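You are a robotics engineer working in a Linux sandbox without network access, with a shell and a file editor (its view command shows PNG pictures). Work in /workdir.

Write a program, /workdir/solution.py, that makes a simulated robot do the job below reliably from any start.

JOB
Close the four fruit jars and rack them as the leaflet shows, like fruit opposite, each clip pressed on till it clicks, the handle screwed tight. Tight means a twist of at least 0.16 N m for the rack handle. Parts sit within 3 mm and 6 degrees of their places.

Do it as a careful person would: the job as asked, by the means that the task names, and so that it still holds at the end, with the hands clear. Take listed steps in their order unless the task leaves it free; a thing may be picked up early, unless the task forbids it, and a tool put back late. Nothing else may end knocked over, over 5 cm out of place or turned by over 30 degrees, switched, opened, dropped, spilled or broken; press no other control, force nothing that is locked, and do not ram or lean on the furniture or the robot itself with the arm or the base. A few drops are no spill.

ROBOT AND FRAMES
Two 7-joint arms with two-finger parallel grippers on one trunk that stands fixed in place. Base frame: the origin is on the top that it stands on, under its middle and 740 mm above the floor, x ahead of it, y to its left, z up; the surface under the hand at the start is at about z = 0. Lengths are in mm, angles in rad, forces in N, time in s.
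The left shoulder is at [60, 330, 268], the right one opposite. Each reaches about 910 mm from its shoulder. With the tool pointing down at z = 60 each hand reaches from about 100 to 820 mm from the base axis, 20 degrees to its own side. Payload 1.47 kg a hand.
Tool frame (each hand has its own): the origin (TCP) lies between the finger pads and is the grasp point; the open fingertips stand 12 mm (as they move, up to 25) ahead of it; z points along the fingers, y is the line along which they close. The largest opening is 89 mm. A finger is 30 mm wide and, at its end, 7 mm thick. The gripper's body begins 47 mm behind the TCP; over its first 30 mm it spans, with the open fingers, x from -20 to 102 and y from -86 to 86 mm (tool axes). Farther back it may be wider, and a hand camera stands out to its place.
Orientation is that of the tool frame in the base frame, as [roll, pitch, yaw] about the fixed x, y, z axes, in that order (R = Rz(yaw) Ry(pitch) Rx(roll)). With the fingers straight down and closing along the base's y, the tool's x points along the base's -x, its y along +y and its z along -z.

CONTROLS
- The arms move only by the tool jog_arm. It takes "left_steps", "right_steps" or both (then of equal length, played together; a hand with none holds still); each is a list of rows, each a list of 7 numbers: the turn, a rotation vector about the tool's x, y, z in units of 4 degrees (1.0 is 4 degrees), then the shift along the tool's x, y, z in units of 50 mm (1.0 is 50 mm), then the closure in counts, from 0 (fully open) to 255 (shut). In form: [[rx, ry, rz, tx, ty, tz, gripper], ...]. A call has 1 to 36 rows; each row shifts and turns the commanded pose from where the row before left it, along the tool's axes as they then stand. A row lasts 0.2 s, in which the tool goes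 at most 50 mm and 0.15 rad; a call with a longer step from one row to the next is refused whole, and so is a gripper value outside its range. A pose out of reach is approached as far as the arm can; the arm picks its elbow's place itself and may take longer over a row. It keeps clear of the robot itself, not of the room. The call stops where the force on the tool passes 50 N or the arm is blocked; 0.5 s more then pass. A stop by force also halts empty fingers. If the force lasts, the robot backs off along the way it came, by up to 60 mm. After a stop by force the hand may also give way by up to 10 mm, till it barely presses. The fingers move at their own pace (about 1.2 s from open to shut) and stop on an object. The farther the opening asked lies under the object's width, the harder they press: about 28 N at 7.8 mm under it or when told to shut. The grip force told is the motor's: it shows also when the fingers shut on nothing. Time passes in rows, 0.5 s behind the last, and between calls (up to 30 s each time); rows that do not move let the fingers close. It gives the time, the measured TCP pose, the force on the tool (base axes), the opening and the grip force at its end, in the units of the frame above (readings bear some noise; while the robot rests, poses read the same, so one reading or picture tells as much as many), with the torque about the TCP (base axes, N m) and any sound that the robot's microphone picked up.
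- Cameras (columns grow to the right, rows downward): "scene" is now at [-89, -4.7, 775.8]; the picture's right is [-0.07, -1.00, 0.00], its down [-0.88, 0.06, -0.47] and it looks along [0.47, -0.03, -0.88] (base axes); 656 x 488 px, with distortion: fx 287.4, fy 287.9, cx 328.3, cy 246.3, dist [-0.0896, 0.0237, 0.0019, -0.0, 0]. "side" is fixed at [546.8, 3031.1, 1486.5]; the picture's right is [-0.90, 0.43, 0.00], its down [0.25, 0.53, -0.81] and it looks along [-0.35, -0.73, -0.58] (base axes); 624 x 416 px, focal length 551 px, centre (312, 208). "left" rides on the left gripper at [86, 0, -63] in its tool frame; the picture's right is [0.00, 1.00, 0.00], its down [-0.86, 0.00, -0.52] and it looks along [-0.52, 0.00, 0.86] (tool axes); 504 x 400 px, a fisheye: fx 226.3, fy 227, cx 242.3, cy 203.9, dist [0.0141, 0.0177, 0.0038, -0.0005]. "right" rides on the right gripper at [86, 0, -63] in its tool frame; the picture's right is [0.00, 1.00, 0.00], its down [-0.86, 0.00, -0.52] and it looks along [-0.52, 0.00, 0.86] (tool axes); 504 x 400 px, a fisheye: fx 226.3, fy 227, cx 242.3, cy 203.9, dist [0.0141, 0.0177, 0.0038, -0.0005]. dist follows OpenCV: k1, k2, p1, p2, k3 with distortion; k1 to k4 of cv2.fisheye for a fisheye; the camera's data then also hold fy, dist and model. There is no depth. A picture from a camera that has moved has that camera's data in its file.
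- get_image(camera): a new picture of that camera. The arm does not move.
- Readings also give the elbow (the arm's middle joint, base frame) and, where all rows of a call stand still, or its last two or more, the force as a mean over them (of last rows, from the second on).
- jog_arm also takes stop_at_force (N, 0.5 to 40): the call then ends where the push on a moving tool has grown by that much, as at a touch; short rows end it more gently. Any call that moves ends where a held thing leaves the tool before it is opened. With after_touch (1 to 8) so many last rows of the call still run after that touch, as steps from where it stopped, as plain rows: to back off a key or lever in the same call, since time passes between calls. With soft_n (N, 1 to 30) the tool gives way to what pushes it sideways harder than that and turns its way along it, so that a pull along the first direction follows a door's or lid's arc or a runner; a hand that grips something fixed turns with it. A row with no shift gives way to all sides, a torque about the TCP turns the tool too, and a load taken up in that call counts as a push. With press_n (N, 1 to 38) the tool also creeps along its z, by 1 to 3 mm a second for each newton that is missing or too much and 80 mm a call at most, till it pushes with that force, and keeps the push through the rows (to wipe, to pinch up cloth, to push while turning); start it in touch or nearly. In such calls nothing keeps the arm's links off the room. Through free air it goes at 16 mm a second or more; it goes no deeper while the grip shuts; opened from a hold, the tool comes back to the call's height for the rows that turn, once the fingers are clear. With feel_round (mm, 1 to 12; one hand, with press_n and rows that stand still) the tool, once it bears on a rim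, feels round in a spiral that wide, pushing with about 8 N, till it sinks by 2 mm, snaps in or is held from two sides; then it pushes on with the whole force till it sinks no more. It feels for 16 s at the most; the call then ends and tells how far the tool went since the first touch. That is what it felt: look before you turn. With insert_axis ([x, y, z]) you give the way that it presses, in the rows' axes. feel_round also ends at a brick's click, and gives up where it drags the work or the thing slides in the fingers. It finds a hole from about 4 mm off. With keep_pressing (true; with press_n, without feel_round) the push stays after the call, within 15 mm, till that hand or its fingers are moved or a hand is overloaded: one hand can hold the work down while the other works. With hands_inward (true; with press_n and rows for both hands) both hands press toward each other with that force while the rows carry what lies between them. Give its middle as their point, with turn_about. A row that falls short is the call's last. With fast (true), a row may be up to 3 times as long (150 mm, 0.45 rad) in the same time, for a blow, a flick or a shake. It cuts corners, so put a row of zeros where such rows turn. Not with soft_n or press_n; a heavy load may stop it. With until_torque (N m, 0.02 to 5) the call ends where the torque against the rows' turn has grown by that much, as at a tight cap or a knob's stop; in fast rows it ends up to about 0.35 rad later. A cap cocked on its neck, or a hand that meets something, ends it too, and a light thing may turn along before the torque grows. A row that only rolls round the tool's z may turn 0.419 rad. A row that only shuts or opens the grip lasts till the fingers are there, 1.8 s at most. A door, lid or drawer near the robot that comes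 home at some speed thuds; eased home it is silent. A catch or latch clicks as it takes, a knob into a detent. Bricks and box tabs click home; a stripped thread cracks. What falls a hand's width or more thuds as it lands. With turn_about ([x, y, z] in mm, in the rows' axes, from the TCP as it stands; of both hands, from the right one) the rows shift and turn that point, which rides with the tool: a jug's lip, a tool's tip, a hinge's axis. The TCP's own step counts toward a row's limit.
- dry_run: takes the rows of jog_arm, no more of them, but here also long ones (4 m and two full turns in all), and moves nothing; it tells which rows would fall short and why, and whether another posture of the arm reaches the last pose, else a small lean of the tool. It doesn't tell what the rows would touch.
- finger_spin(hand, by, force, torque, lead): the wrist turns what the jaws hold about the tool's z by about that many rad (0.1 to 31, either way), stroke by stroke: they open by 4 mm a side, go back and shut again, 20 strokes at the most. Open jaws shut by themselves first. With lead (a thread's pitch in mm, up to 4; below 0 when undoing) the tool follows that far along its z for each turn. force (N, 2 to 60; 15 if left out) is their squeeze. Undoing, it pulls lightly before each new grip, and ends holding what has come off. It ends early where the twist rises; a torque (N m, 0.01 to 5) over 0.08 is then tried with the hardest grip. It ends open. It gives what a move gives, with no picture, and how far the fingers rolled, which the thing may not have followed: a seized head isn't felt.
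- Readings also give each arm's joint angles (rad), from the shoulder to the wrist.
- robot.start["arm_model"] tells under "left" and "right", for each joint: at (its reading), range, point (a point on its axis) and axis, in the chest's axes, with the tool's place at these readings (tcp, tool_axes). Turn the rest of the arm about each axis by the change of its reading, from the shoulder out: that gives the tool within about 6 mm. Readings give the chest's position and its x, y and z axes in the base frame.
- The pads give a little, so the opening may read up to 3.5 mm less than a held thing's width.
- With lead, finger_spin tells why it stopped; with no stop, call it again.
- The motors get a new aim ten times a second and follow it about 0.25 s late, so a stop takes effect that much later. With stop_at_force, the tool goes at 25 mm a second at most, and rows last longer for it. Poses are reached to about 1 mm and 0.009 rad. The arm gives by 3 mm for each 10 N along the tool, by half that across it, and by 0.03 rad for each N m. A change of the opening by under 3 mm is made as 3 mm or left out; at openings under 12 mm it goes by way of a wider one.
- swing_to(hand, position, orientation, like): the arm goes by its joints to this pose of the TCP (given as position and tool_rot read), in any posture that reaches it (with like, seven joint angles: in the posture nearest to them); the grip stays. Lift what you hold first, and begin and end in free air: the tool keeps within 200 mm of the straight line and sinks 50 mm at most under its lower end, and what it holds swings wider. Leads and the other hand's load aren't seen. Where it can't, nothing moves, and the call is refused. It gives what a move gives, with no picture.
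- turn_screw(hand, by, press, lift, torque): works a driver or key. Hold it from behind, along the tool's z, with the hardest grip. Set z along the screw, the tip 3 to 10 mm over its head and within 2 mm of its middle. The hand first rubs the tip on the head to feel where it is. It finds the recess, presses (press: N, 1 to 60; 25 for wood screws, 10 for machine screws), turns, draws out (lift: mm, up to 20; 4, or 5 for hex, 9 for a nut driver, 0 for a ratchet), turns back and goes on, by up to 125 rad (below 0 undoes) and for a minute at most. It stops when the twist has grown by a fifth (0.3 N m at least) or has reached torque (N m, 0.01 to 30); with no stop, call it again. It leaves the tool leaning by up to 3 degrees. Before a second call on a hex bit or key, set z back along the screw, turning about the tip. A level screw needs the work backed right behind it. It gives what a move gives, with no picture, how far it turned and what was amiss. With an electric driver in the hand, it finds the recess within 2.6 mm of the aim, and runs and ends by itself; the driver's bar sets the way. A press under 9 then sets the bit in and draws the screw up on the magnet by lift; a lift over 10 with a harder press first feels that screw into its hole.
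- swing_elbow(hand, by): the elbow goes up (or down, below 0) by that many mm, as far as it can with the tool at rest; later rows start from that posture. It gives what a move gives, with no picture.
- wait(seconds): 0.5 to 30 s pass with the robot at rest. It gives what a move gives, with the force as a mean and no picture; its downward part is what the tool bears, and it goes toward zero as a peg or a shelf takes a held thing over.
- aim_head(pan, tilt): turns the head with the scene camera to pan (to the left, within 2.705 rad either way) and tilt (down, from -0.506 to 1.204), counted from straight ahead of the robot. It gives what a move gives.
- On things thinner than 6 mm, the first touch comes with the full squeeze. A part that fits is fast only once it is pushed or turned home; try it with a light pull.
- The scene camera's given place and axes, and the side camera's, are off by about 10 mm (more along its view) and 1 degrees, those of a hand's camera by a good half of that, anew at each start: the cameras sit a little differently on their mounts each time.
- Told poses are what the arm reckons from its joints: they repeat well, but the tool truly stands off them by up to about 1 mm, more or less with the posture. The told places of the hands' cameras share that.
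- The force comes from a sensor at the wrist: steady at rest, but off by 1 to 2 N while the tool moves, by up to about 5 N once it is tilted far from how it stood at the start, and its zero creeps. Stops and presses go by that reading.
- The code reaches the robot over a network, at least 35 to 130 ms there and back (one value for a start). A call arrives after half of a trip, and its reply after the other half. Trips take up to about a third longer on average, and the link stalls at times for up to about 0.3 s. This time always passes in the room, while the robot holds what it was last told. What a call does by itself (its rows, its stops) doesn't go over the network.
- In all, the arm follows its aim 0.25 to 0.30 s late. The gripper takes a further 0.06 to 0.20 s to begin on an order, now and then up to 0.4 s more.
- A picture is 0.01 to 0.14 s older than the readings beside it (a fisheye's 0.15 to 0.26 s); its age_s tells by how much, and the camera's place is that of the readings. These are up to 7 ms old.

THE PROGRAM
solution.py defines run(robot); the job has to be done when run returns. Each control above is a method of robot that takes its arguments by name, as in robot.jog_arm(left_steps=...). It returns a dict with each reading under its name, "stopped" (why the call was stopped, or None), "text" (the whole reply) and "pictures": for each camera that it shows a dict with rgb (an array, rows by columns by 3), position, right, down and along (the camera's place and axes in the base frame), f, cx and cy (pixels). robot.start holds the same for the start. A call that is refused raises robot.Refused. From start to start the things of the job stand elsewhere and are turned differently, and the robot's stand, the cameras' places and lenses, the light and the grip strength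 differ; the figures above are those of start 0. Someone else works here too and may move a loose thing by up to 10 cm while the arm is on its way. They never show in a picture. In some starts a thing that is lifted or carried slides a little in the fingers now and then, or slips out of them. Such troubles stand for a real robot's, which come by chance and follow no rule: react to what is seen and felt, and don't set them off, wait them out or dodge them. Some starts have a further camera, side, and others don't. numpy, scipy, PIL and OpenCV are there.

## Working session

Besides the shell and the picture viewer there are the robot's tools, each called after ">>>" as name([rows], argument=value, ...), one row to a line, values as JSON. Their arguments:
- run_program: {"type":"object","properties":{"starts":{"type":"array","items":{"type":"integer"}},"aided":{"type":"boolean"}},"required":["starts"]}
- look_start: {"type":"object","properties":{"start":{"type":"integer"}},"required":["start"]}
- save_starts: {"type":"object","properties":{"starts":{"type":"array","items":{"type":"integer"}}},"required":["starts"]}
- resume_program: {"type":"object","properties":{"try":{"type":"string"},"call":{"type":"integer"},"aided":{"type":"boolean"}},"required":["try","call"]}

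Start 0 reads:
time: 0.0
left_position: [389.5, 36.3, 277.9]
left_tool_rot: [-3.142, 0.0, 3.142]
left_force: [0.2, 0.0, 0.0]
left_moment: [-0.01, 0.03, 0.0]
left_grip_width: 88.7
left_finger_force: 0.1
left_joint angles: [0.705, -0.122, 0.021, 2.03, 0.003, 1.232, -2.417]
left_elbow: [71.9, 318.1, 565.0]
right_position: [428.4, -359.8, 327.6]
right_tool_rot: [3.141, -0.002, -3.14]
right_force: [0.0, 0.0, 0.0]
right_moment: [0.0, 0.0, 0.0]
right_grip_width: 88.7
right_finger_force: 0.1
right_joint angles: [-1.028, -0.538, 0.726, 2.107, 0.347, 1.461, 2.724]
right_elbow: [29.9, -213.0, 540.1]
chest position: [0.1, -0.0, 268.1]
chest axes: [[1.0, 0.0, 0.0], [0.0, 1.0, 0.0], [0.0, 0.0, 1.0]]
head pan, tilt: [-0.066, 1.084]
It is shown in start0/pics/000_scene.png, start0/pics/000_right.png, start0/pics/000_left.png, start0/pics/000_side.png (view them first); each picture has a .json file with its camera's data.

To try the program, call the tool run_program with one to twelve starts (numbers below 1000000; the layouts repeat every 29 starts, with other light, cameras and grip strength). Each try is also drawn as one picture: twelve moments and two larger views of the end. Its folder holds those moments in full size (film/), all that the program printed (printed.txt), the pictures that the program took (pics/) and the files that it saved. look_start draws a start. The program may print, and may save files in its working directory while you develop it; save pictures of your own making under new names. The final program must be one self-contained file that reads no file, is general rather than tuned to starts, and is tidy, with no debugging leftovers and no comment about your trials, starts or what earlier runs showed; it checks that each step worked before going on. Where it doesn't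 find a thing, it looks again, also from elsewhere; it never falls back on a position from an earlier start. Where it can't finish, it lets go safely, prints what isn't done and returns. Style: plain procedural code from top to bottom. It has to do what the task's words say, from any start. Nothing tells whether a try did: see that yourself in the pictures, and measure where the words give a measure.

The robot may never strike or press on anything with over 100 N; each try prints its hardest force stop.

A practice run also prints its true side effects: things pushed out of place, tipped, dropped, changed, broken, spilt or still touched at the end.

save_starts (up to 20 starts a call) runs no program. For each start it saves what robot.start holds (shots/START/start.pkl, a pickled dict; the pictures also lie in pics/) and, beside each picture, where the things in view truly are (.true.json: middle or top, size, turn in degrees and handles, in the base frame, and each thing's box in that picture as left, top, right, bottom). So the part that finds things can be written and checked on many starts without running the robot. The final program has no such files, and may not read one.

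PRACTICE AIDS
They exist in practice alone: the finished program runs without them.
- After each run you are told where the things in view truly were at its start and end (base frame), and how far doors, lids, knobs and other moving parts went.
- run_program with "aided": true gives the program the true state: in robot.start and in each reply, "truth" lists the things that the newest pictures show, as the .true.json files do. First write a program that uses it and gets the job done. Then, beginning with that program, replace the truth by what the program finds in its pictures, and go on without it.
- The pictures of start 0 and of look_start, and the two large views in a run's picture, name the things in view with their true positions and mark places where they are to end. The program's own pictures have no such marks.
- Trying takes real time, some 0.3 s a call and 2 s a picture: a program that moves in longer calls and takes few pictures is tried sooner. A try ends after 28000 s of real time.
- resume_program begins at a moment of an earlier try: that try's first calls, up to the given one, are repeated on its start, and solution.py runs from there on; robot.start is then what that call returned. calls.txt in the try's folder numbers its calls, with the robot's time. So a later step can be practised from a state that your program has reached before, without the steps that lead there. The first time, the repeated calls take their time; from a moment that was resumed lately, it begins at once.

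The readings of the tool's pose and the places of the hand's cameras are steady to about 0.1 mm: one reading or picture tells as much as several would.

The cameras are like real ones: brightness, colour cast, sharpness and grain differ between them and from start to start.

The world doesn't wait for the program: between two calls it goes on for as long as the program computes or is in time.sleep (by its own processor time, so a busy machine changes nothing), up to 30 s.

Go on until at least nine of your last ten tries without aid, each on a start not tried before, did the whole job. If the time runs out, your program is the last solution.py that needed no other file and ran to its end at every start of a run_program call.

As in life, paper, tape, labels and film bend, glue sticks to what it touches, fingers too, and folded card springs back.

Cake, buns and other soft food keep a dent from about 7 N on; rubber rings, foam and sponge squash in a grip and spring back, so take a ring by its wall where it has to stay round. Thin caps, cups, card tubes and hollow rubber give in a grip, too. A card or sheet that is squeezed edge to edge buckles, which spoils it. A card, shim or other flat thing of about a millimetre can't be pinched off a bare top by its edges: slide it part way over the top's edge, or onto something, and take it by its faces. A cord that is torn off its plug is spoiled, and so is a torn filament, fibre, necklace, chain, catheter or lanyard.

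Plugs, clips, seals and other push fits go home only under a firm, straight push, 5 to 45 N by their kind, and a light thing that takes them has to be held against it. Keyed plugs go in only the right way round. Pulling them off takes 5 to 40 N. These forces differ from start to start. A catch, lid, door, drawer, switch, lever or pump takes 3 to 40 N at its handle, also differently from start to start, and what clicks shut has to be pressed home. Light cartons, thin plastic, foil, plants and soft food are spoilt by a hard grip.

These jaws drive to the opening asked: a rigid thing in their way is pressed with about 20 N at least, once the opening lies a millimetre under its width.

```bash
cd /workdir; ls -laR . | head -60; cat start0/pics/*.json; nproc; free -g; python3 -V
```

```text
.:
total 16
drwxr-xr-x  4 agent agent 4096 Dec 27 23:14 .
drwxr-xr-x 22 root  root  4096 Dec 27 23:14 ..
drwxr-xr-x  2 agent agent 4096 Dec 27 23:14 pics
drwxr-xr-x  3 agent agent 4096 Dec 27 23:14 start0

./pics:
total 8
drwxr-xr-x 2 agent agent 4096 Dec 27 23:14 .
drwxr-xr-x 4 agent agent 4096 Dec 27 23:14 ..

./start0:
total 12
drwxr-xr-x 3 agent agent 4096 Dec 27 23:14 .
drwxr-xr-x 4 agent agent 4096 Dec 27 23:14 ..
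drwxr-xr-x 2 agent agent 4096 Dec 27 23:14 pics

./start0/pics:
total 1444
drwxr-xr-x 2 agent agent   4096 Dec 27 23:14 .
drwxr-xr-x 3 agent agent   4096 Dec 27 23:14 ..
-rw-r--r-- 1 agent agent    267 Jan  1  1970 000_left.json
-rw-r--r-- 1 agent agent 267664 Jan  1  1970 000_left.png
-rw-r--r-- 1 agent agent    263 Jan  1  1970 000_right.json
-rw-r--r-- 1 agent agent 310427 Jan  1  1970 000_right.png
-rw-r--r-- 1 agent agent    271 Jan  1  1970 000_scene.json
-rw-r--r-- 1 agent agent 467991 Jan  1  1970 000_scene.png
-rw-r--r-- 1 agent agent    196 Jan  1  1970 000_side.json
-rw-r--r-- 1 agent agent 398609 Jan  1  1970 000_side.png
{"position": [302.6, 36.8, 340.9], "right": [0.002, 1.0, 0.0003], "down": [0.8559, -0.0019, 0.5171], "along": [0.5171, -0.0008, -0.8559], "f": 226.3, "cx": 242.3, "cy": 203.9, "fy": 227.0, "dist": [0.0141, 0.0177, 0.0038, -0.0005], "model": "fisheye", "age_s": 0.212}{"position": [341.6, -360.5, 390.6], "right": [0.0002, 1.0, -0.0], "down": [0.8566, -0.0001, 0.516], "along": [0.516, -0.0, -0.8566], "f": 226.3, "cx": 242.3, "cy": 203.9, "fy": 227.0, "dist": [0.0141, 0.0177, 0.0038, -0.0005], "model": "fisheye", "age_s": 0.204}{"position": [-89.0, -4.7, 775.8], "right": [-0.0662, -0.9978, 0.0], "down": [-0.8822, 0.0586, -0.4673], "along": [0.4662, -0.0309, -0.8841], "f": 287.4, "cx": 328.3, "cy": 246.3, "fy": 287.9, "dist": [-0.0896, 0.0237, 0.0019, -0.0, 0], "model": "radial", "age_s": 0.037}{"position": [546.8, 3031.1, 1486.5], "right": [-0.903, 0.4295, 0.0], "down": [0.2512, 0.5281, -0.8111], "along": [-0.3484, -0.7325, -0.5848], "f": 551.1, "cx": 312.0, "cy": 208.0, "age_s": 0.046}2
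               total        used        free      shared  buff/cache   available
Mem:               3           0           3           0           0           3
Swap:              0           0           0
Python 3.13.15
```

View /workdir/start0/pics/000_scene.png

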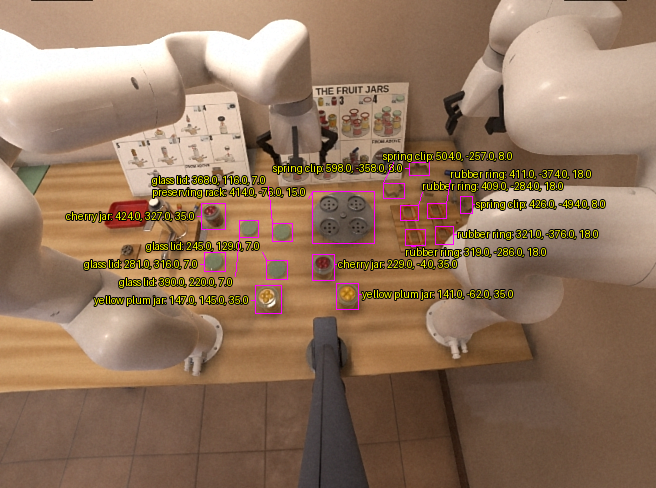

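View /workdir/start0/pics/000_right.png

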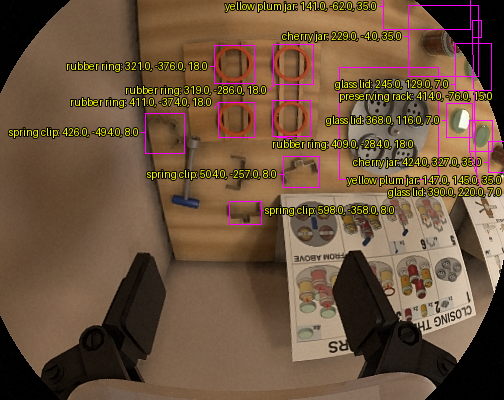

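View /workdir/start0/pics/000_left.png

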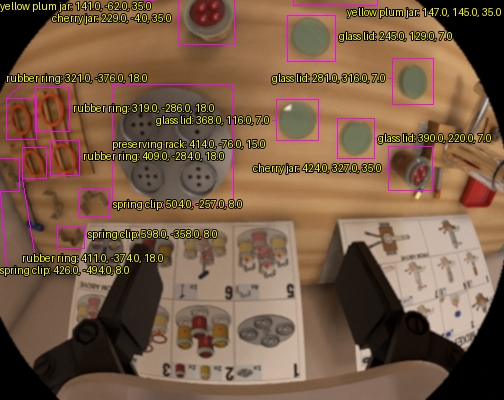

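View /workdir/start0/pics/000_side.png

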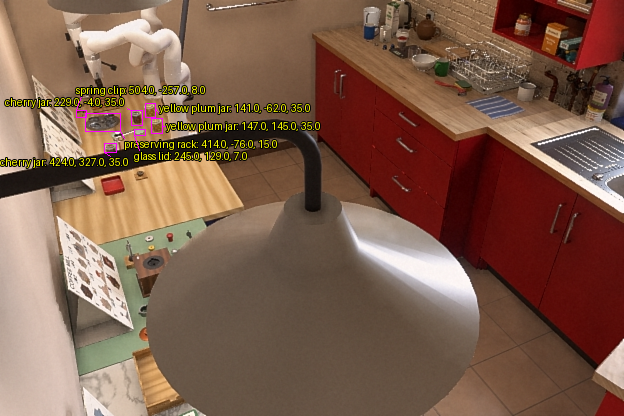

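>>> save_starts(starts=[0,1,2,3,4,5,6,7,8,9,10,11,12,13,14])

```text
shots/0: start.pkl, pics/000_scene.true.json, pics/000_right.true.json, pics/000_left.true.json, pics/000_side.true.json
shots/1: start.pkl, pics/000_scene.true.json, pics/000_right.true.json, pics/000_left.true.json
shots/2: start.pkl, pics/000_scene.true.json, pics/000_right.true.json, pics/000_left.true.json
shots/3: start.pkl, pics/000_scene.true.json, pics/000_right.true.json, pics/000_left.true.json
shots/4: start.pkl, pics/000_scene.true.json, pics/000_right.true.json, pics/000_left.true.json
shots/5: start.pkl, pics/000_scene.true.json, pics/000_right.true.json, pics/000_left.true.json
shots/6: start.pkl, pics/000_scene.true.json, pics/000_right.true.json, pics/000_left.true.json, pics/000_side.true.json
shots/7: start.pkl, pics/000_scene.true.json, pics/000_right.true.json, pics/000_left.true.json
shots/8: start.pkl, pics/000_scene.true.json, pics/000_right.true.json, pics/000_left.true.json
shots/9: start.pkl, pics/000_scene.true.json, pics/000_right.true.json, pics/000_left.true.json
shots/10: start.pkl, pics/000_scene.true.json, pics/000_right.true.json, pics/000_left.true.json
shots/11: start.pkl, pics/000_scene.true.json, pics/000_right.true.json, pics/000_left.true.json, pics/000_side.true.json
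shots/12: start.pkl, pics/000_scene.true.json, pics/000_right.true.json, pics/000_left.true.json
shots/13: start.pkl, pics/000_scene.true.json, pics/000_right.true.json, pics/000_left.true.json
shots/14: start.pkl, pics/000_scene.true.json, pics/000_right.true.json, pics/000_left.true.json
```

>>> look_start(start=1)

```text
time: 0.0
left_position: [458.8, 60.0, 267.3]
left_tool_rot: [-3.141, 0.0, -3.141]
left_force: [-0.1, 0.0, 0.0]
left_moment: [0.01, -0.02, 0.0]
left_grip_width: 88.8
left_finger_force: 0.0
left_joint angles: [0.473, 0.016, 0.122, 1.909, -0.002, 1.216, -2.545]
left_elbow: [108.0, 297.9, 560.0]
right_position: [400.1, -232.7, 326.2]
right_tool_rot: [3.141, 0.0, 3.142]
right_force: [0.1, 0.0, 0.0]
right_moment: [0.0, 0.02, 0.0]
right_grip_width: 88.8
right_finger_force: 0.0
right_joint angles: [0.342, -0.426, -0.051, 2.173, -0.021, 1.395, -2.843]
right_elbow: [-8.0, -356.8, 555.9]
chest position: [-0.0, 0.0, 268.1]
chest axes: [[1.0, 0.0004, 0.0], [-0.0004, 1.0, 0.0], [0.0, 0.0, 1.0]]
head pan, tilt: [-0.126, 1.08]
pictures: runs/002_start1/pics/000_scene.png, runs/002_start1/pics/000_right.png, runs/002_start1/pics/000_left.png
```

>>> save_starts(starts=[15,16,17,18,19,20,21,22,23,24,25,26,27,28])

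```text
shots/15: start.pkl, pics/000_scene.true.json, pics/000_right.true.json, pics/000_left.true.json
shots/16: start.pkl, pics/000_scene.true.json, pics/000_right.true.json, pics/000_left.true.json
shots/17: start.pkl, pics/000_scene.true.json, pics/000_right.true.json, pics/000_left.true.json, pics/000_side.true.json
shots/18: start.pkl, pics/000_scene.true.json, pics/000_right.true.json, pics/000_left.true.json
shots/19: start.pkl, pics/000_scene.true.json, pics/000_right.true.json, pics/000_left.true.json
shots/20: start.pkl, pics/000_scene.true.json, pics/000_right.true.json, pics/000_left.true.json, pics/000_side.true.json
shots/21: start.pkl, pics/000_scene.true.json, pics/000_right.true.json, pics/000_left.true.json
shots/22: start.pkl, pics/000_scene.true.json, pics/000_right.true.json, pics/000_left.true.json, pics/000_side.true.json
shots/23: start.pkl, pics/000_scene.true.json, pics/000_right.true.json, pics/000_left.true.json, pics/000_side.true.json
shots/24: start.pkl, pics/000_scene.true.json, pics/000_right.true.json, pics/000_left.true.json
shots/25: start.pkl, pics/000_scene.true.json, pics/000_right.true.json, pics/000_left.true.json
shots/26: start.pkl, pics/000_scene.true.json, pics/000_right.true.json, pics/000_left.true.json
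shots/27: start.pkl, pics/000_scene.true.json, pics/000_right.true.json, pics/000_left.true.json
shots/28: start.pkl, pics/000_scene.true.json, pics/000_right.true.json, pics/000_left.true.json
```

```bash
cd /workdir; cat shots/0/pics/000_right.true.json; echo; cat shots/0/pics/000_scene.true.json; echo; python3 -c "
import pickle
s=pickle.load(open('shots/0/start.pkl','rb'))
for k,v in s.items():
    if k=='pictures':
        for c,p in v.items(): print(c,{a:(b if a!='rgb' else b.shape) for a,b in p.items()})
    else: print(repr(k),v)
"; pip list 2>/dev/null
```

```text
{"time_s": 0.0, "things": [{"name": "preserving rack", "centre": [414.0, -76.0, 15.0], "size": [194.0, 194.0, 29.0], "yaw": -93.0, "tilt": 0, "foot_top_z": [0.0, 29.0], "box": [339, 67, 438, 179]}, {"name": "cherry jar", "centre": [229.0, -4.0, 35.0], "size": [58.0, 58.0, 69.0], "yaw": 7.0, "tilt": 0, "foot_top_z": [0.0, 69.0], "box": [408, 5, 478, 76]}, {"name": "rubber ring", "centre": [319.0, -286.0, 18.0], "size": [57.0, 57.0, 3.0], "yaw": -89.0, "tilt": 0, "foot_top_z": [16.0, 19.0], "box": [273, 44, 313, 84]}, {"name": "glass lid", "centre": [245.0, 129.0, 7.0], "size": [57.0, 57.0, 14.0], "yaw": 82.0, "tilt": 0, "foot_top_z": [0.0, 14.0], "box": [455, 43, 491, 90]}, {"name": "yellow plum jar", "centre": [141.0, -62.0, 35.0], "size": [58.0, 58.0, 69.0], "yaw": -44.0, "tilt": 0, "foot_top_z": [0.0, 69.0], "box": [383, -45, 470, 29]}, {"name": "rubber ring", "centre": [321.0, -376.0, 18.0], "size": [57.0, 57.0, 3.0], "yaw": -89.0, "tilt": 0, "foot_top_z": [16.0, 19.0], "box": [214, 45, 254, 83]}, {"name": "glass lid", "centre": [281.0, 316.0, 7.0], "size": [57.0, 57.0, 14.0], "yaw": -94.0, "tilt": 0, "foot_top_z": [0.0, 14.0]}, {"name": "cherry jar", "centre": [424.0, 327.0, 35.0], "size": [58.0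, 58.0, 69.0], "yaw": -137.0, "tilt": 0, "foot_top_z": [0.0, 69.0], "box": [488, 141, 512, 172]}, {"name": "rubber ring", "centre": [409.0, -284.0, 18.0], "size": [57.0, 57.0, 3.0], "yaw": -89.0, "tilt": 0, "foot_top_z": [16.0, 19.0], "box": [272, 100, 310, 136]}, {"name": "glass lid", "centre": [368.0, 116.0, 7.0], "size": [57.0, 57.0, 14.0], "yaw": 90.0, "tilt": 0, "foot_top_z": [0.0, 14.0], "box": [446, 103, 472, 137]}, {"name": "yellow plum jar", "centre": [147.0, 145.0, 35.0], "size": [58.0, 58.0, 69.0], "yaw": 39.0, "tilt": 0, "foot_top_z": [0.0, 69.0], "box": [472, 20, 481, 37]}, {"name": "rubber ring", "centre": [411.0, -374.0, 18.0], "size": [57.0, 57.0, 3.0], "yaw": -89.0, "tilt": 0, "foot_top_z": [16.0, 19.0], "box": [218, 102, 254, 137]}, {"name": "glass lid", "centre": [390.0, 220.0, 7.0], "size": [57.0, 57.0, 14.0], "yaw": -173.0, "tilt": 0, "foot_top_z": [0.0, 14.0], "box": [469, 120, 492, 151]}, {"name": "spring clip", "centre": [598.0, -358.0, 8.0], "size": [64.0, 16.0, 42.0], "yaw": 96.0, "tilt": 90, "foot_top_z": [0.0, 16.0], "box": [229, 201, 261, 224]}, {"name": "spring clip", "centre": [504.0, -257.0, 8.0], "size": [64.0, 16.0, 42.0], "yaw": -68.0, "tilt": 90, "foot_top_z": [0.0, 16.0], "box": [283, 156, 319, 187]}, {"name": "spring clip", "centre": [426.0, -494.0, 8.0], "size": [64.0, 16.0, 42.0], "yaw": -141.0, "tilt": 90, "foot_top_z": [0.0, 16.0], "box": [145, 113, 184, 153]}]}
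{"time_s": 0.0, "things": [{"name": "preserving rack", "centre": [414.0, -76.0, 15.0], "size": [194.0, 194.0, 29.0], "yaw": -93.0, "tilt": 0, "foot_top_z": [0.0, 29.0], "box": [312, 191, 374, 243]}, {"name": "cherry jar", "centre": [229.0, -4.0, 35.0], "size": [58.0, 58.0, 69.0], "yaw": 7.0, "tilt": 0, "foot_top_z": [0.0, 69.0], "box": [312, 254, 334, 280]}, {"name": "rubber ring", "centre": [319.0, -286.0, 18.0], "size": [57.0, 57.0, 3.0], "yaw": -89.0, "tilt": 0, "foot_top_z": [16.0, 19.0], "box": [405, 229, 425, 245]}, {"name": "glass lid", "centre": [245.0, 129.0, 7.0], "size": [57.0, 57.0, 14.0], "yaw": 82.0, "tilt": 0, "foot_top_z": [0.0, 14.0], "box": [266, 260, 287, 279]}, {"name": "yellow plum jar", "centre": [141.0, -62.0, 35.0], "size": [58.0, 58.0, 69.0], "yaw": -44.0, "tilt": 0, "foot_top_z": [0.0, 69.0], "box": [336, 283, 358, 309]}, {"name": "rubber ring", "centre": [321.0, -376.0, 18.0], "size": [57.0, 57.0, 3.0], "yaw": -89.0, "tilt": 0, "foot_top_z": [16.0, 19.0], "box": [435, 226, 453, 244]}, {"name": "glass lid", "centre": [281.0, 316.0, 7.0], "size": [57.0, 57.0, 14.0], "yaw": -94.0, "tilt": 0, "foot_top_z": [0.0, 14.0], "box": [204, 252, 225, 271]}, {"name": "cherry jar", "centre": [424.0, 327.0, 35.0], "size": [58.0, 58.0, 69.0], "yaw": -137.0, "tilt": 0, "foot_top_z": [0.0, 69.0], "box": [201, 203, 225, 229]}, {"name": "rubber ring", "centre": [409.0, -284.0, 18.0], "size": [57.0, 57.0, 3.0], "yaw": -89.0, "tilt": 0, "foot_top_z": [16.0, 19.0], "box": [400, 205, 418, 220]}, {"name": "glass lid", "centre": [368.0, 116.0, 7.0], "size": [57.0, 57.0, 14.0], "yaw": 90.0, "tilt": 0, "foot_top_z": [0.0, 14.0], "box": [272, 223, 292, 241]}, {"name": "yellow plum jar", "centre": [147.0, 145.0, 35.0], "size": [58.0, 58.0, 69.0], "yaw": 39.0, "tilt": 0, "foot_top_z":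 [0.0, 69.0], "box": [255, 285, 281, 313]}, {"name": "rubber ring", "centre": [411.0, -374.0, 18.0], "size": [57.0, 57.0, 3.0], "yaw": -89.0, "tilt": 0, "foot_top_z": [16.0, 19.0], "box": [427, 203, 446, 218]}, {"name": "glass lid", "centre": [390.0, 220.0, 7.0], "size": [57.0, 57.0, 14.0], "yaw": -173.0, "tilt": 0, "foot_top_z": [0.0, 14.0], "box": [239, 220, 258, 237]}, {"name": "spring clip", "centre": [598.0, -358.0, 8.0], "size": [64.0, 16.0, 42.0], "yaw": 96.0, "tilt": 90, "foot_top_z": [0.0, 16.0], "box": [409, 162, 429, 175]}, {"name": "spring clip", "centre": [504.0, -257.0, 8.0], "size": [64.0, 16.0, 42.0], "yaw": -68.0, "tilt": 90, "foot_top_z": [0.0, 16.0], "box": [383, 183, 404, 198]}, {"name": "spring clip", "centre": [426.0, -494.0, 8.0], "size": [64.0, 16.0, 42.0], "yaw": -141.0, "tilt": 90, "foot_top_z": [0.0, 16.0], "box": [460, 196, 472, 213]}]}
'stopped' None
'text' time: 0.0
left_position: [389.5, 36.3, 277.9]
left_tool_rot: [-3.142, 0.0, 3.142]
left_force: [0.2, 0.0, 0.0]
left_moment: [-0.01, 0.03, 0.0]
left_grip_width: 88.7
left_finger_force: 0.1
left_joint angles: [0.705, -0.122, 0.021, 2.03, 0.003, 1.232, -2.417]
left_elbow: [71.9, 318.1, 565.0]
right_position: [428.4, -359.8, 327.6]
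right_tool_rot: [3.141, -0.002, -3.14]
right_force: [0.0, 0.0, 0.0]
right_moment: [0.0, 0.0, 0.0]
right_grip_width: 88.7
right_finger_force: 0.1
right_joint angles: [-1.028, -0.538, 0.726, 2.107, 0.347, 1.461, 2.724]
right_elbow: [29.9, -213.0, 540.1]
chest position: [0.1, -0.0, 268.1]
chest axes: [[1.0, 0.0, 0.0], [0.0, 1.0, 0.0], [0.0, 0.0, 1.0]]
head pan, tilt: [-0.066, 1.084]
'time' 0.0
'left_position' [389.5, 36.3, 277.9]
'left_tool_rot' [-3.142, 0.0, 3.142]
'left_force' [0.2, 0.0, 0.0]
'left_moment' [-0.01, 0.03, 0.0]
'left_grip_width' 88.7
'left_finger_force' 0.1
'left_joint angles' [0.705, -0.122, 0.021, 2.03, 0.003, 1.232, -2.417]
'left_elbow' [71.9, 318.1, 565.0]
'right_position' [428.4, -359.8, 327.6]
'right_tool_rot' [3.141, -0.002, -3.14]
'right_force' [0.0, 0.0, 0.0]
'right_moment' [0.0, 0.0, 0.0]
'right_grip_width' 88.7
'right_finger_force' 0.1
'right_joint angles' [-1.028, -0.538, 0.726, 2.107, 0.347, 1.461, 2.724]
'right_elbow' [29.9, -213.0, 540.1]
'chest position' [0.1, -0.0, 268.1]
'chest axes' [[1.0, 0.0, 0.0], [0.0, 1.0, 0.0], [0.0, 0.0, 1.0]]
'head pan, tilt' [-0.066, 1.084]
scene {'position': array([-89. ,  -4.7, 775.8]), 'right': array([-0.0662, -0.9978,  0.    ]), 'down': array([-0.8822,  0.0586, -0.4673]), 'along': array([ 0.4662, -0.0309, -0.8841]), 'f': 287.4, 'cx': 328.3, 'cy': 246.3, 'fy': 287.9, 'dist': array([-0.0896,  0.0237,  0.0019, -0.    ,  0.    ]), 'model': 'radial', 'age_s': 0.037, 'rgb': (488, 656, 3)}
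right {'position': array([ 341.6, -360.5,  390.6]), 'right': array([ 2.e-04,  1.e+00, -0.e+00]), 'down': array([ 8.566e-01, -1.000e-04,  5.160e-01]), 'along': array([ 0.516 , -0.    , -0.8566]), 'f': 226.3, 'cx': 242.3, 'cy': 203.9, 'fy': 227.0, 'dist': array([ 0.0141,  0.0177,  0.0038, -0.0005]), 'model': 'fisheye', 'age_s': 0.204, 'rgb': (400, 504, 3)}
left {'position': array([302.6,  36.8, 340.9]), 'right': array([2.e-03, 1.e+00, 3.e-04]), 'down': array([ 0.8559, -0.0019,  0.5171]), 'along': array([ 5.171e-01, -8.000e-04, -8.559e-01]), 'f': 226.3, 'cx': 242.3, 'cy': 203.9, 'fy': 227.0, 'dist': array([ 0.0141,  0.0177,  0.0038, -0.0005]), 'model': 'fisheye', 'age_s': 0.212, 'rgb': (400, 504, 3)}
side {'position': array([ 546.8, 3031.1, 1486.5]), 'right': array([-0.903 ,  0.4295,  0.    ]), 'down': array([ 0.2512,  0.5281, -0.8111]), 'along': array([-0.3484, -0.7325, -0.5848]), 'f': 551.1, 'cx': 312.0, 'cy': 208.0, 'age_s': 0.046, 'rgb': (416, 624, 3)}
'arm_model' {'left': {'at': [0.70581, -0.1213, 0.02077, 2.03052, 0.00262, 1.23238, -2.41693], 'range': [[-3.05433, 3.05433], [-2.02458, 2.05949], [-3.05433, 3.05433], [-0.05236, 3.15905], [-3.05433, 3.05433], [-1.65806, 3.10669], [-3.05433, 3.05433]], 'point': [[60.0, 330.0, 0.0], [60.0, 330.0, 0.0], [33.0, 353.0, 290.9], [72.0, 318.4, 297.2], [332.8, 86.8, 256.6], [332.8, 86.8, 256.6], [389.6, 36.4, 159.6]], 'axis': [[0.0, 0.0, -1.0], [0.6486, 0.7611, 0.0], [0.0921, -0.0785, -0.9926], [0.6642, 0.7476, 0.0025], [-0.7057, 0.6259, 0.332], [0.6635, 0.7482, 0.0], [0.0, 0.0, 1.0]], 'slides': [False, False, False, False, False, False, False], 'tcp': [389.6, 36.4, 9.8], 'tool_axes': [[-1.0, 0.0008, 0.0], [0.0008, 1.0, 0.0], [0.0, 0.0, -1.0]]}, 'right': {'at': [-1.028, -0.53686, 0.72658, 2.10679, 0.34802, 1.46154, 2.72481], 'range':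 [[-3.05433, 3.05433], [-2.02458, 2.05949], [-3.05433, 3.05433], [-0.05236, 3.15905], [-3.05433, 3.05433], [-1.65806, 3.10669], [-3.05433, 3.05433]], 'point': [[60.0, -330.0, 0.0], [60.0, -330.0, 0.0], [-17.4, -201.7, 251.8], [29.9, -212.5, 271.9], [359.3, -329.1, 306.6], [359.3, -329.1, 306.6], [428.7, -359.8, 209.5]], 'axis': [[0.0, 0.0, 1.0], [0.8563, 0.5165, 0.0], [-0.2642, 0.4379, 0.8593], [0.3452, 0.8749, -0.3397], [0.9092, -0.4015, -0.1101], [0.4039, 0.9148, -0.0008], [-0.0012, -0.0003, -1.0]], 'slides': [False, False, False, False, False, False, False], 'tcp': [428.5, -359.8, 59.7], 'tool_axes': [[-1.0, -0.001, 0.0012], [-0.001, 1.0, -0.0003], [-0.0012, -0.0003, -1.0]]}}
```

View /workdir/runs/002_start1/pics/000_scene.png

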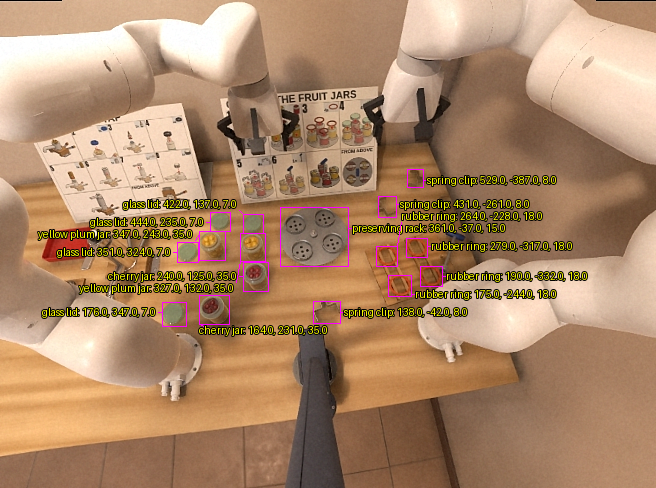

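View /workdir/runs/002_start1/pics/000_right.png

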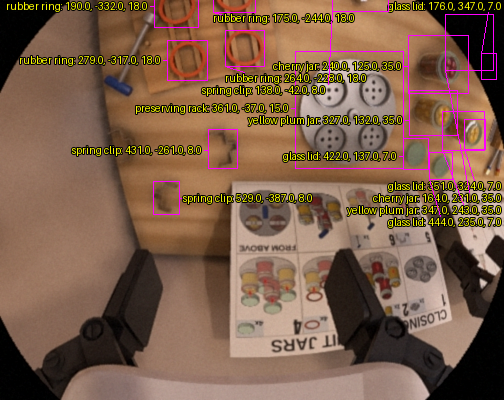

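```bash
cd /workdir; cat > summ.py <<'E'
import json,glob,pickle
for s in range(29):
    T={}
    for f in glob.glob(f'shots/{s}/pics/*.true.json'):
        for t in json.load(open(f))['things']:
            T[(t['name'],tuple(t['centre']))]=t
    st=pickle.load(open(f'shots/{s}/start.pkl','rb'))
    print('==',s,len(T),st['left_position'],st['right_position'],st['chest position'])
    by={}
    for (n,c),t in sorted(T.items()):
        by.setdefault(n,[]).append((int(c[0]),int(c[1]),int(t['yaw']))+((t['tilt'],) if t['tilt'] not in(0,90) else ()))
    for n,v in by.items(): print('   ',n,v, [t['size'] for t in T.values() if t['name']==n][0])
E
python3 summ.py; python3 -c "
import cv2,scipy,numpy,PIL;print(cv2.__version__,scipy.__version__,numpy.__version__,PIL.__version__)
import matplotlib"
```

```text
== 0 16 [389.5, 36.3, 277.9] [428.4, -359.8, 327.6] [0.1, -0.0, 268.1]
    cherry jar [(229, -4, 7), (424, 327, -137)] [58.0, 58.0, 69.0]
    glass lid [(245, 129, 82), (281, 316, -94), (368, 116, 90), (390, 220, -173)] [57.0, 57.0, 14.0]
    preserving rack [(414, -76, -93)] [194.0, 194.0, 29.0]
    rubber ring [(319, -286, -89), (321, -376, -89), (409, -284, -89), (411, -374, -89)] [57.0, 57.0, 3.0]
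    spring clip [(426, -494, -141), (504, -257, -68), (598, -358, 96)] [64.0, 16.0, 42.0]
    yellow plum jar [(141, -62, -44), (147, 145, 39)] [58.0, 58.0, 69.0]
== 1 16 [458.8, 60.0, 267.3] [400.1, -232.7, 326.2] [-0.0, 0.0, 268.1]
    cherry jar [(164, 231, -59), (240, 125, -94)] [58.0, 58.0, 69.0]
    glass lid [(176, 347, -111), (351, 324, -176), (422, 137, -83), (444, 235, -116)] [57.0, 57.0, 14.0]
    preserving rack [(361, -37, -82)] [194.0, 194.0, 29.0]
    rubber ring [(175, -244, -80), (190, -332, -80), (264, -228, -80), (279, -317, -80)] [57.0, 57.0, 3.0]
    spring clip [(138, -42, 104), (431, -261, -166), (529, -387, -21)] [64.0, 16.0, 42.0]
    yellow plum jar [(327, 132, -77), (347, 243, -78)] [58.0, 58.0, 69.0]
== 2 16 [389.8, -35.3, 275.7] [153.0, -608.7, 311.4] [0.2, 0.1, 268.3]
    cherry jar [(155, 44, 98), (381, -30, 178)] [58.0, 58.0, 69.0]
    glass lid [(194, -265, 65), (235, -90, -126), (260, 124, 128), (482, -4, -47)] [57.0, 57.0, 14.0]
    preserving rack [(389, -290, -90)] [194.0, 194.0, 29.0]
    rubber ring [(268, -565, -92), (270, -475, -92), (358, -567, -92), (360, -477, -92)] [57.0, 57.0, 3.0]
    spring clip [(206, -369, -151), (460, -506, 93), (511, -377, -101)] [64.0, 16.0, 42.0]
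    yellow plum jar [(457, 119, -24), (469, -99, -155)] [58.0, 58.0, 69.0]
== 3 16 [390.1, -33.4, 290.0] [152.8, -608.7, 240.5] [-0.1, -0.1, 268.1]
    cherry jar [(184, -83, 58), (352, -127, -178)] [58.0, 58.0, 69.0]
    glass lid [(150, 57, 82), (250, 58, -103), (444, 73, 111), (446, -44, -157)] [57.0, 57.0, 14.0]
    preserving rack [(292, -285, 94)] [194.0, 194.0, 29.0]
    rubber ring [(309, -570, -90), (309, -480, -90), (399, -570, -90), (399, -480, -90)] [57.0, 57.0, 3.0]
    spring clip [(135, -456, 93), (471, -338, -29), (497, -548, -160)] [64.0, 16.0, 42.0]
    yellow plum jar [(336, -20, -85), (488, -219, -175)] [58.0, 58.0, 69.0]
== 4 16 [385.8, -67.8, 311.6] [433.4, -329.9, 311.2] [-0.1, 0.0, 268.0]
    cherry jar [(151, -209, 90), (167, 21, 145)] [58.0, 58.0, 69.0]
    glass lid [(278, 198, 47), (371, 177, -92), (388, 66, -10), (443, -27, -89)] [57.0, 57.0, 14.0]
    preserving rack [(354, -206, -85)] [194.0, 194.0, 29.0]
    rubber ring [(235, -472, -92), (238, -382, -92), (325, -475, -92), (328, -385, -92)] [57.0, 57.0, 3.0]
    spring clip [(174, -284, 175), (448, -405, 11), (459, -471, -99)] [64.0, 16.0, 42.0]
    yellow plum jar [(138, 237, 42), (292, -24, -78)] [58.0, 58.0, 69.0]
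== 5 16 [462.3, -15.5, 306.0] [66.3, -623.9, 340.7] [0.1, -0.0, 267.9]
    cherry jar [(187, -86, 178), (317, -16, -88)] [58.0, 58.0, 69.0]
    glass lid [(197, 75, 14), (276, -98, -178), (313, 72, -1), (430, -101, -143)] [57.0, 57.0, 14.0]
    preserving rack [(419, -271, -81)] [194.0, 194.0, 29.0]
    rubber ring [(309, -570, -90), (309, -480, -90), (399, -570, -90), (399, -480, -90)] [57.0, 57.0, 3.0]
    spring clip [(125, -529, 79), (242, -701, 171), (610, -570, -23)] [64.0, 16.0, 42.0]
    yellow plum jar [(211, -424, -60), (409, 97, -140)] [58.0, 58.0, 69.0]
== 6 16 [378.2, 101.6, 314.8] [472.2, -261.4, 249.0] [-0.2, 0.2, 268.2]
    cherry jar [(100, 59, 15), (161, -48, -130)] [58.0, 58.0, 69.0]
    glass lid [(195, 259, 56), (305, 322, 120), (433, 215, 78), (443, 374, 90)] [57.0, 57.0, 14.0]
    preserving rack [(371, -41, 85)] [194.0, 194.0, 29.0]
    rubber ring [(259, -320, -90), (259, -230, -90), (349, -320, -90), (349, -230, -90)] [57.0, 57.0, 3.0]
    spring clip [(139, -164, -92), (423, -252, 89), (430, -455, -168)] [64.0, 16.0, 42.0]
    yellow plum jar [(236, 161, -57), (437, 123, 118)] [58.0, 58.0, 69.0]
== 7 16 [381.6, 87.7, 316.0] [357.8, -158.6, 334.5] [-0.1, -0.0, 268.0]
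    cherry jar [(184, 233, -120), (351, 14, 171)] [58.0, 58.0, 69.0]
    glass lid [(314, 138, 176), (407, 209, -112), (417, 106, -165), (519, 203, -178)] [57.0, 57.0, 14.0]
    preserving rack [(185, -46, 10)] [194.0, 194.0, 29.0]
    rubber ring [(259, -320, -90), (259, -230, -90), (349, -320, -90), (349, -230, -90)] [57.0, 57.0, 3.0]
    spring clip [(302, -434, -150), (414, -448, 55), (564, -362, -90)] [64.0, 16.0, 42.0]
    yellow plum jar [(216, 355, -14), (311, 248, 44)] [58.0, 58.0, 69.0]
== 8 16 [366.4, 138.3, 318.5] [413.6, -207.6, 315.9] [-0.1, 0.1, 268.0]
    cherry jar [(63, 217, -77), (111, 67, 52)] [58.0, 58.0, 69.0]
    glass lid [(256, 334, -163), (391, 111, -90), (421, 195, -88), (431, 326, 41)] [57.0, 57.0, 14.0]
    preserving rack [(300, -46, 10)] [194.0, 194.0, 29.0]
    rubber ring [(226, -267, -84), (236, -357, -84), (316, -258, -84), (325, -347, -84)] [57.0, 57.0, 3.0]
    spring clip [(461, 71, -93), (462, -142, -93), (489, -319, 138)] [64.0, 16.0, 42.0]
    yellow plum jar [(297, 167, -68), (345, 303, 3)] [58.0, 58.0, 69.0]
== 9 16 [387.9, -50.2, 289.5] [549.8, -330.4, 216.4] [0.2, 0.1, 268.0]
    cherry jar [(142, 63, -114), (157, -164, 143)] [58.0, 58.0, 69.0]
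    glass lid [(254, 156, -15), (291, 8, 176), (371, 83, -93), (433, -20, -82)] [57.0, 57.0, 14.0]
    preserving rack [(365, -202, -98)] [194.0, 194.0, 29.0]
    rubber ring [(259, -470, -90), (259, -380, -90), (349, -470, -90), (349, -380, -90)] [57.0, 57.0, 3.0]
    spring clip [(247, -604, 19), (447, -373, 7), (532, -461, -101)] [64.0, 16.0, 42.0]
    yellow plum jar [(200, -49, 11), (398, 171, -117)] [58.0, 58.0, 69.0]
== 10 16 [390.1, -33.1, 329.0] [66.2, -623.4, 286.8] [0.0, -0.0, 268.2]
    cherry jar [(215, -314, 105), (314, -115, 152)] [58.0, 58.0, 69.0]
    glass lid [(164, -200, -1), (355, 93, 93), (465, 98, -139), (483, -105, 95)] [57.0, 57.0, 14.0]
    preserving rack [(389, -290, -90)] [194.0, 194.0, 29.0]
    rubber ring [(309, -570, -90), (309, -480, -90), (399, -570, -90), (399, -480, -90)] [57.0, 57.0, 3.0]
    spring clip [(188, -418, -49), (511, -287, -90), (588, -583, -29)] [64.0, 16.0, 42.0]
    yellow plum jar [(393, -22, -172), (403, -117, -88)] [58.0, 58.0, 69.0]
== 11 16 [458.7, 60.3, 340.9] [365.0, -284.9, 346.0] [-0.1, -0.1, 268.1]
    cherry jar [(143, 233, -32), (235, -23, 0)] [58.0, 58.0, 69.0]
    glass lid [(242, 313, 71), (433, 187, -91), (454, 303, -176), (460, 83, 88)] [57.0, 57.0, 14.0]
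    preserving rack [(418, -109, -92)] [194.0, 194.0, 29.0]
    rubber ring [(296, -296, -88), (299, -386, -88), (385, -293, -88), (389, -383, -88)] [57.0, 57.0, 3.0]
    spring clip [(205, -274, -76), (478, -474, -68), (499, -370, -143)] [64.0, 16.0, 42.0]
    yellow plum jar [(349, 187, 154), (357, 61, -96)] [58.0, 58.0, 69.0]
== 12 16 [462.8, -25.6, 313.5] [549.2, -330.6, 312.6] [-0.0, -0.2, 268.0]
    cherry jar [(170, -300, -8), (279, 172, 133)] [58.0, 58.0, 69.0]
    glass lid [(210, -127, -141), (335, -91, 165), (450, 92, -117), (495, -85, 90)] [57.0, 57.0, 14.0]
    preserving rack [(382, -304, -89)] [194.0, 194.0, 29.0]
    rubber ring [(309, -570, -90), (309, -480, -90), (399, -570, -90), (399, -480, -90)] [57.0, 57.0, 3.0]
    spring clip [(106, -449, 0), (502, -458, -126), (505, -573, 148)] [64.0, 16.0, 42.0]
    yellow plum jar [(149, -16, -42), (299, 15, 64)] [58.0, 58.0, 69.0]
== 13 16 [462.2, 27.0, 262.1] [434.7, -332.9, 328.2] [0.0, -0.0, 268.1]
    cherry jar [(156, 63, -114), (259, 144, 70)] [58.0, 58.0, 69.0]
    glass lid [(152, 220, -81), (268, 252, -33), (373, 132, -102), (439, 224, -104)] [57.0, 57.0, 14.0]
    preserving rack [(355, -59, -87)] [194.0, 194.0, 29.0]
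    rubber ring [(259, -320, -90), (259, -230, -90), (349, -320, -90), (349, -230, -90)] [57.0, 57.0, 3.0]
    spring clip [(331, -435, -143), (445, -195, 0), (471, -288, -1)] [64.0, 16.0, 42.0]
    yellow plum jar [(171, -69, -115), (355, 227, -88)] [58.0, 58.0, 69.0]
== 14 16 [389.1, 42.7, 289.7] [406.2, -375.7, 280.7] [0.1, -0.0, 267.9]
    cherry jar [(142, 185, 172), (245, 99, -115)] [58.0, 58.0, 69.0]
    glass lid [(325, 252, -168), (422, 294, 5), (494, 90, -91), (495, 203, -104)] [57.0, 57.0, 14.0]
    preserving rack [(426, -86, -88)] [194.0, 194.0, 29.0]
    rubber ring [(309, -370, -90), (309, -280, -90), (399, -370, -90), (399, -280, -90)] [57.0, 57.0, 3.0]
    spring clip [(192, -324, -85), (498, -356, -22), (609, -417, -115)] [64.0, 16.0, 42.0]
    yellow plum jar [(254, -32, 52), (385, 130, -26)] [58.0, 58.0, 69.0]
== 15 16 [462.5, 12.3, 333.3] [549.2, -329.8, 215.3] [-0.0, 0.1, 268.1]
    cherry jar [(186, 58, -64), (298, -44, -76)] [58.0, 58.0, 69.0]
    glass lid [(207, 219, 96), (289, 56, -160), (306, 165, 61), (425, -20, -55)] [57.0, 57.0, 14.0]
    preserving rack [(341, -201, -86)] [194.0, 194.0, 29.0]
    rubber ring [(216, -385, -83), (227, -474, -83), (305, -374, -83), (316, -463, -83)] [57.0, 57.0, 3.0]
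    spring clip [(391, -602, -14), (496, -556, -53), (541, -449, -93)] [64.0, 16.0, 42.0]
    yellow plum jar [(135, -229, 147), (402, 165, 144)] [58.0, 58.0, 69.0]
== 16 16 [384.8, 73.2, 299.9] [402.8, -227.5, 262.4] [-0.1, -0.1, 268.0]
    cherry jar [(326, 172, -75), (461, 297, 157)] [58.0, 58.0, 69.0]
    glass lid [(130, 140, 151), (156, 265, -77), (439, -155, 163), (471, 151, 117)] [57.0, 57.0, 14.0]
    preserving rack [(234, -94, 9)] [194.0, 194.0, 29.0]
    rubber ring [(309, -370, -90), (309, -280, -90), (399, -370, -90), (399, -280, -90)] [57.0, 57.0, 3.0]
    spring clip [(492, -281, -121), (496, -407, -132), (612, -385, -40)] [64.0, 16.0, 42.0]
    yellow plum jar [(306, 79, -121), (363, 296, 148)] [58.0, 58.0, 69.0]
== 17 16 [444.3, 131.0, 250.5] [355.2, -165.3, 330.7] [0.1, 0.0, 267.8]
    cherry jar [(144, -36, -85), (302, 215, 15)] [58.0, 58.0, 69.0]
    glass lid [(156, 86, -44), (175, 342, -16), (291, 113, -157), (421, 222, -165)] [57.0, 57.0, 14.0]
    preserving rack [(331, -48, -87)] [194.0, 194.0, 29.0]
    rubber ring [(210, -270, -80), (225, -358, -80), (299, -255, -80), (314, -343, -80)] [57.0, 57.0, 3.0]
    spring clip [(416, -248, -21), (439, -399, -6), (443, -177, -4)] [64.0, 16.0, 42.0]
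    yellow plum jar [(201, 232, -172), (516, 218, -13)] [58.0, 58.0, 69.0]
== 18 16 [379.6, 95.5, 305.3] [394.8, -241.3, 338.9] [-0.1, -0.1, 268.0]
    cherry jar [(267, 221, 17), (341, 116, -69)] [58.0, 58.0, 69.0]
    glass lid [(165, 277, -9), (367, 211, -75), (432, 119, 157), (471, 241, 116)] [57.0, 57.0, 14.0]
    preserving rack [(389, -90, -90)] [194.0, 194.0, 29.0]
    rubber ring [(284, -340, -93), (289, -250, -93), (374, -345, -93), (379, -255, -93)] [57.0, 57.0, 3.0]
    spring clip [(469, -485, 42), (480, -398, -175), (497, -216, -180)] [64.0, 16.0, 42.0]
    yellow plum jar [(180, 67, 65), (221, -87, 114)] [58.0, 58.0, 69.0]
== 19 16 [459.3, -57.0, 219.3] [440.8, -476.5, 299.0] [0.1, -0.3, 267.9]
    cherry jar [(143, 37, 102), (444, -7, -105)] [58.0, 58.0, 69.0]
    glass lid [(213, 129, -176), (255, -78, 83), (311, 153, 94), (440, 176, 180)] [57.0, 57.0, 14.0]
    preserving rack [(347, -234, -86)] [194.0, 194.0, 29.0]
    rubber ring [(259, -520, -90), (259, -430, -90), (349, -520, -90), (349, -430, -90)] [57.0, 57.0, 3.0]
    spring clip [(52, -441, 58), (512, -534, 1), (614, -532, 129)] [64.0, 16.0, 42.0]
    yellow plum jar [(169, -118, -172), (320, 7, -68)] [58.0, 58.0, 69.0]
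== 20 16 [458.4, -64.1, 218.3] [342.0, -504.7, 257.0] [0.1, 0.2, 267.9]
    cherry jar [(193, -229, 8), (202, -142, 120)] [58.0, 58.0, 69.0]
    glass lid [(317, 112, -42), (454, -37, -163), (476, 219, 70), (497, 55, -87)] [57.0, 57.0, 14.0]
    preserving rack [(387, -211, -88)] [194.0, 194.0, 29.0]
    rubber ring [(309, -470, -90), (309, -380, -90), (399, -470, -90), (399, -380, -90)] [57.0, 57.0, 3.0]
    spring clip [(210, -550, -56), (489, -386, -132), (589, -526, -36)] [64.0, 16.0, 42.0]
    yellow plum jar [(225, 27, -103), (359, -22, 45)] [58.0, 58.0, 69.0]
== 21 16 [387.7, -60.2, 341.0] [152.8, -608.8, 272.8] [-0.2, 0.0, 268.1]
    cherry jar [(136, -195, 73), (216, 20, 171)] [58.0, 58.0, 69.0]
    glass lid [(249, 133, -59), (392, 74, -100), (465, -46, -75), (472, -163, 51)] [57.0, 57.0, 14.0]
    preserving rack [(313, -314, 177)] [194.0, 194.0, 29.0]
    rubber ring [(249, -576, -95), (257, -487, -95), (339, -584, -95), (347, -495, -95)] [57.0, 57.0, 3.0]
    spring clip [(160, -553, -63), (474, -358, -63), (494, -678, -129)] [64.0, 16.0, 42.0]
    yellow plum jar [(353, -141, -99), (380, -49, -179)] [58.0, 58.0, 69.0]
== 22 16 [450.5, 105.9, 247.2] [385.9, -256.2, 343.0] [-0.1, -0.1, 268.1]
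    cherry jar [(195, 347, -77), (295, 105, -99)] [58.0, 58.0, 69.0]
    glass lid [(287, 265, 31), (385, 126, 112), (485, 110, 174), (487, 320, 174)] [57.0, 57.0, 14.0]
    preserving rack [(418, -64, 6)] [194.0, 194.0, 29.0]
    rubber ring [(218, -268, -77), (238, -355, -77), (305, -247, -77), (326, -334, -77)] [57.0, 57.0, 3.0]
    spring clip [(260, -111, 4), (356, -495, 108), (463, -464, 90)] [64.0, 16.0, 42.0]
    yellow plum jar [(129, 144, -143), (210, 12, 12)] [58.0, 58.0, 69.0]
== 23 16 [460.5, -41.4, 218.2] [66.0, -623.7, 243.2] [0.0, 0.0, 267.9]
    cherry jar [(297, -105, 152), (407, -44, -108)] [58.0, 58.0, 69.0]
    glass lid [(143, -70, -133), (311, 48, -49), (417, -127, -85), (495, 89, -86)] [57.0, 57.0, 14.0]
    preserving rack [(392, -293, -86)] [194.0, 194.0, 29.0]
    rubber ring [(238, -524, -63), (279, -605, -63), (319, -484, -63), (359, -564, -63)] [57.0, 57.0, 3.0]
    spring clip [(479, -567, -117), (485, -472, -86), (494, -662, 6)] [64.0, 16.0, 42.0]
    yellow plum jar [(216, -267, -64), (248, 170, -121)] [58.0, 58.0, 69.0]
== 24 16 [462.3, -19.9, 303.4] [153.1, -608.6, 264.1] [-0.0, -0.1, 268.1]
    cherry jar [(107, -21, -2), (333, 73, -128)] [58.0, 58.0, 69.0]
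    glass lid [(184, -133, -3), (284, 174, -3), (286, -46, 110), (476, 157, 126)] [57.0, 57.0, 14.0]
    preserving rack [(395, -223, -88)] [194.0, 194.0, 29.0]
    rubber ring [(283, -564, -99), (298, -476, -99), (372, -579, -99), (387, -490, -99)] [57.0, 57.0, 3.0]
    spring clip [(486, -432, 6), (586, -626, 154), (614, -522, 150)] [64.0, 16.0, 42.0]
    yellow plum jar [(232, -222, -149), (447, 41, 166)] [58.0, 58.0, 69.0]
== 25 16 [459.7, -55.7, 218.6] [152.6, -608.8, 310.0] [0.0, -0.1, 267.8]
    cherry jar [(173, -230, 77), (190, 19, 170)] [58.0, 58.0, 69.0]
    glass lid [(236, -101, -2), (373, -83, -117), (459, 95, -12), (463, -111, 21)] [57.0, 57.0, 14.0]
    preserving rack [(407, -273, -93)] [194.0, 194.0, 29.0]
    rubber ring [(267, -579, -97), (278, -490, -97), (356, -591, -97), (368, -501, -97)] [57.0, 57.0, 3.0]
    spring clip [(473, -474, 26), (550, -608, 168), (640, -673, 20)] [64.0, 16.0, 42.0]
    yellow plum jar [(232, -335, 84), (317, 60, -97)] [58.0, 58.0, 69.0]
== 26 16 [379.4, 99.0, 304.4] [469.3, -255.4, 239.6] [0.0, 0.0, 267.9]
    cherry jar [(164, 57, 5), (197, 407, 155)] [58.0, 58.0, 69.0]
    glass lid [(287, 244, 178), (402, 237, -90), (422, 375, 13), (450, 146, -94)] [57.0, 57.0, 14.0]
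    preserving rack [(332, -60, 0)] [194.0, 194.0, 29.0]
    rubber ring [(259, -320, -90), (259, -230, -90), (349, -320, -90), (349, -230, -90)] [57.0, 57.0, 3.0]
    spring clip [(177, -97, 147), (450, -296, 66), (480, -421, 46)] [64.0, 16.0, 42.0]
    yellow plum jar [(201, 216, 160), (290, 93, -81)] [58.0, 58.0, 69.0]
== 27 16 [461.4, 35.9, 260.3] [484.4, -408.5, 253.5] [0.1, 0.0, 268.1]
    cherry jar [(157, 145, 179), (193, 13, -78)] [58.0, 58.0, 69.0]
    glass lid [(333, 80, 171), (350, 197, 19), (425, 102, 25), (439, 264, 73)] [57.0, 57.0, 14.0]
    preserving rack [(371, -103, -92)] [194.0, 194.0, 29.0]
    rubber ring [(309, -370, -90), (309, -280, -90), (399, -370, -90), (399, -280, -90)] [57.0, 57.0, 3.0]
    spring clip [(146, -198, 32), (492, -271, 15), (519, -166, 115)] [64.0, 16.0, 42.0]
    yellow plum jar [(155, -75, -21), (223, 246, -50)] [58.0, 58.0, 69.0]
== 28 16 [381.9, 88.0, 304.2] [415.3, -203.7, 245.1] [-0.0, -0.0, 267.9]
    cherry jar [(125, 80, 10), (179, -12, -153)] [58.0, 58.0, 69.0]
    glass lid [(176, 337, 156), (325, 142, 20), (387, 325, 171), (453, 201, -100)] [57.0, 57.0, 14.0]
    preserving rack [(368, -31, -95)] [194.0, 194.0, 29.0]
    rubber ring [(174, -243, -75), (198, -330, -75), (261, -219, -75), (285, -306, -75)] [57.0, 57.0, 3.0]
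    spring clip [(424, -274, -129), (531, -421, -147), (552, -325, 176)] [64.0, 16.0, 42.0]
    yellow plum jar [(22, 160, 69), (284, 266, 118)] [58.0, 58.0, 69.0]
4.12.0 1.16.1 2.3.5 12.3.0Traceback (most recent call last):
  File "<string>", line 3, in <module>
    import matplotlib
ModuleNotFoundError: No module named 'matplotlib'
```

```bash
cd /workdir; mkdir -p v; cat > mont.py <<'E'
import sys,cv2,numpy as np
# usage: mont.py out scale cols files...
out=sys.argv[1]; sc=float(sys.argv[2]); cols=int(sys.argv[3])
ims=[]
for f in sys.argv[4:]:
    crop=None
    if '@' in f:
        f,c=f.split('@'); crop=list(map(int,c.split(',')))
    im=cv2.imread(f)
    if crop: im=im[crop[1]:crop[3],crop[0]:crop[2]]
    im=cv2.resize(im,None,fx=sc,fy=sc,interpolation=cv2.INTER_CUBIC if sc>=1 else cv2.INTER_AREA)
    lab='/'.join([p for p in f.split('/') if p not in('pics','runs','shots')])[-34:]
    cv2.putText(im,lab,(3,12),0,0.42,(0,0,0),3);cv2.putText(im,lab,(3,12),0,0.42,(0,255,255),1)
    ims.append(im)
h=max(i.shape[0] for i in ims); w=max(i.shape[1] for i in ims)
rows=(len(ims)+cols-1)//cols
M=np.zeros((rows*h,cols*w,3),np.uint8)
for k,i in enumerate(ims):
    M[k//cols*h:k//cols*h+i.shape[0],k%cols*w:k%cols*w+i.shape[1]]=i
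cv2.imwrite(out,M)
E
python3 mont.py v/a.png 3 1 shots/0/pics/000_right.png; python3 mont.py v/b.png 0.75 3 shots/{2,3,5,7,8,19,21,25,28}/pics/000_scene.png
```

```text
(no output)
```

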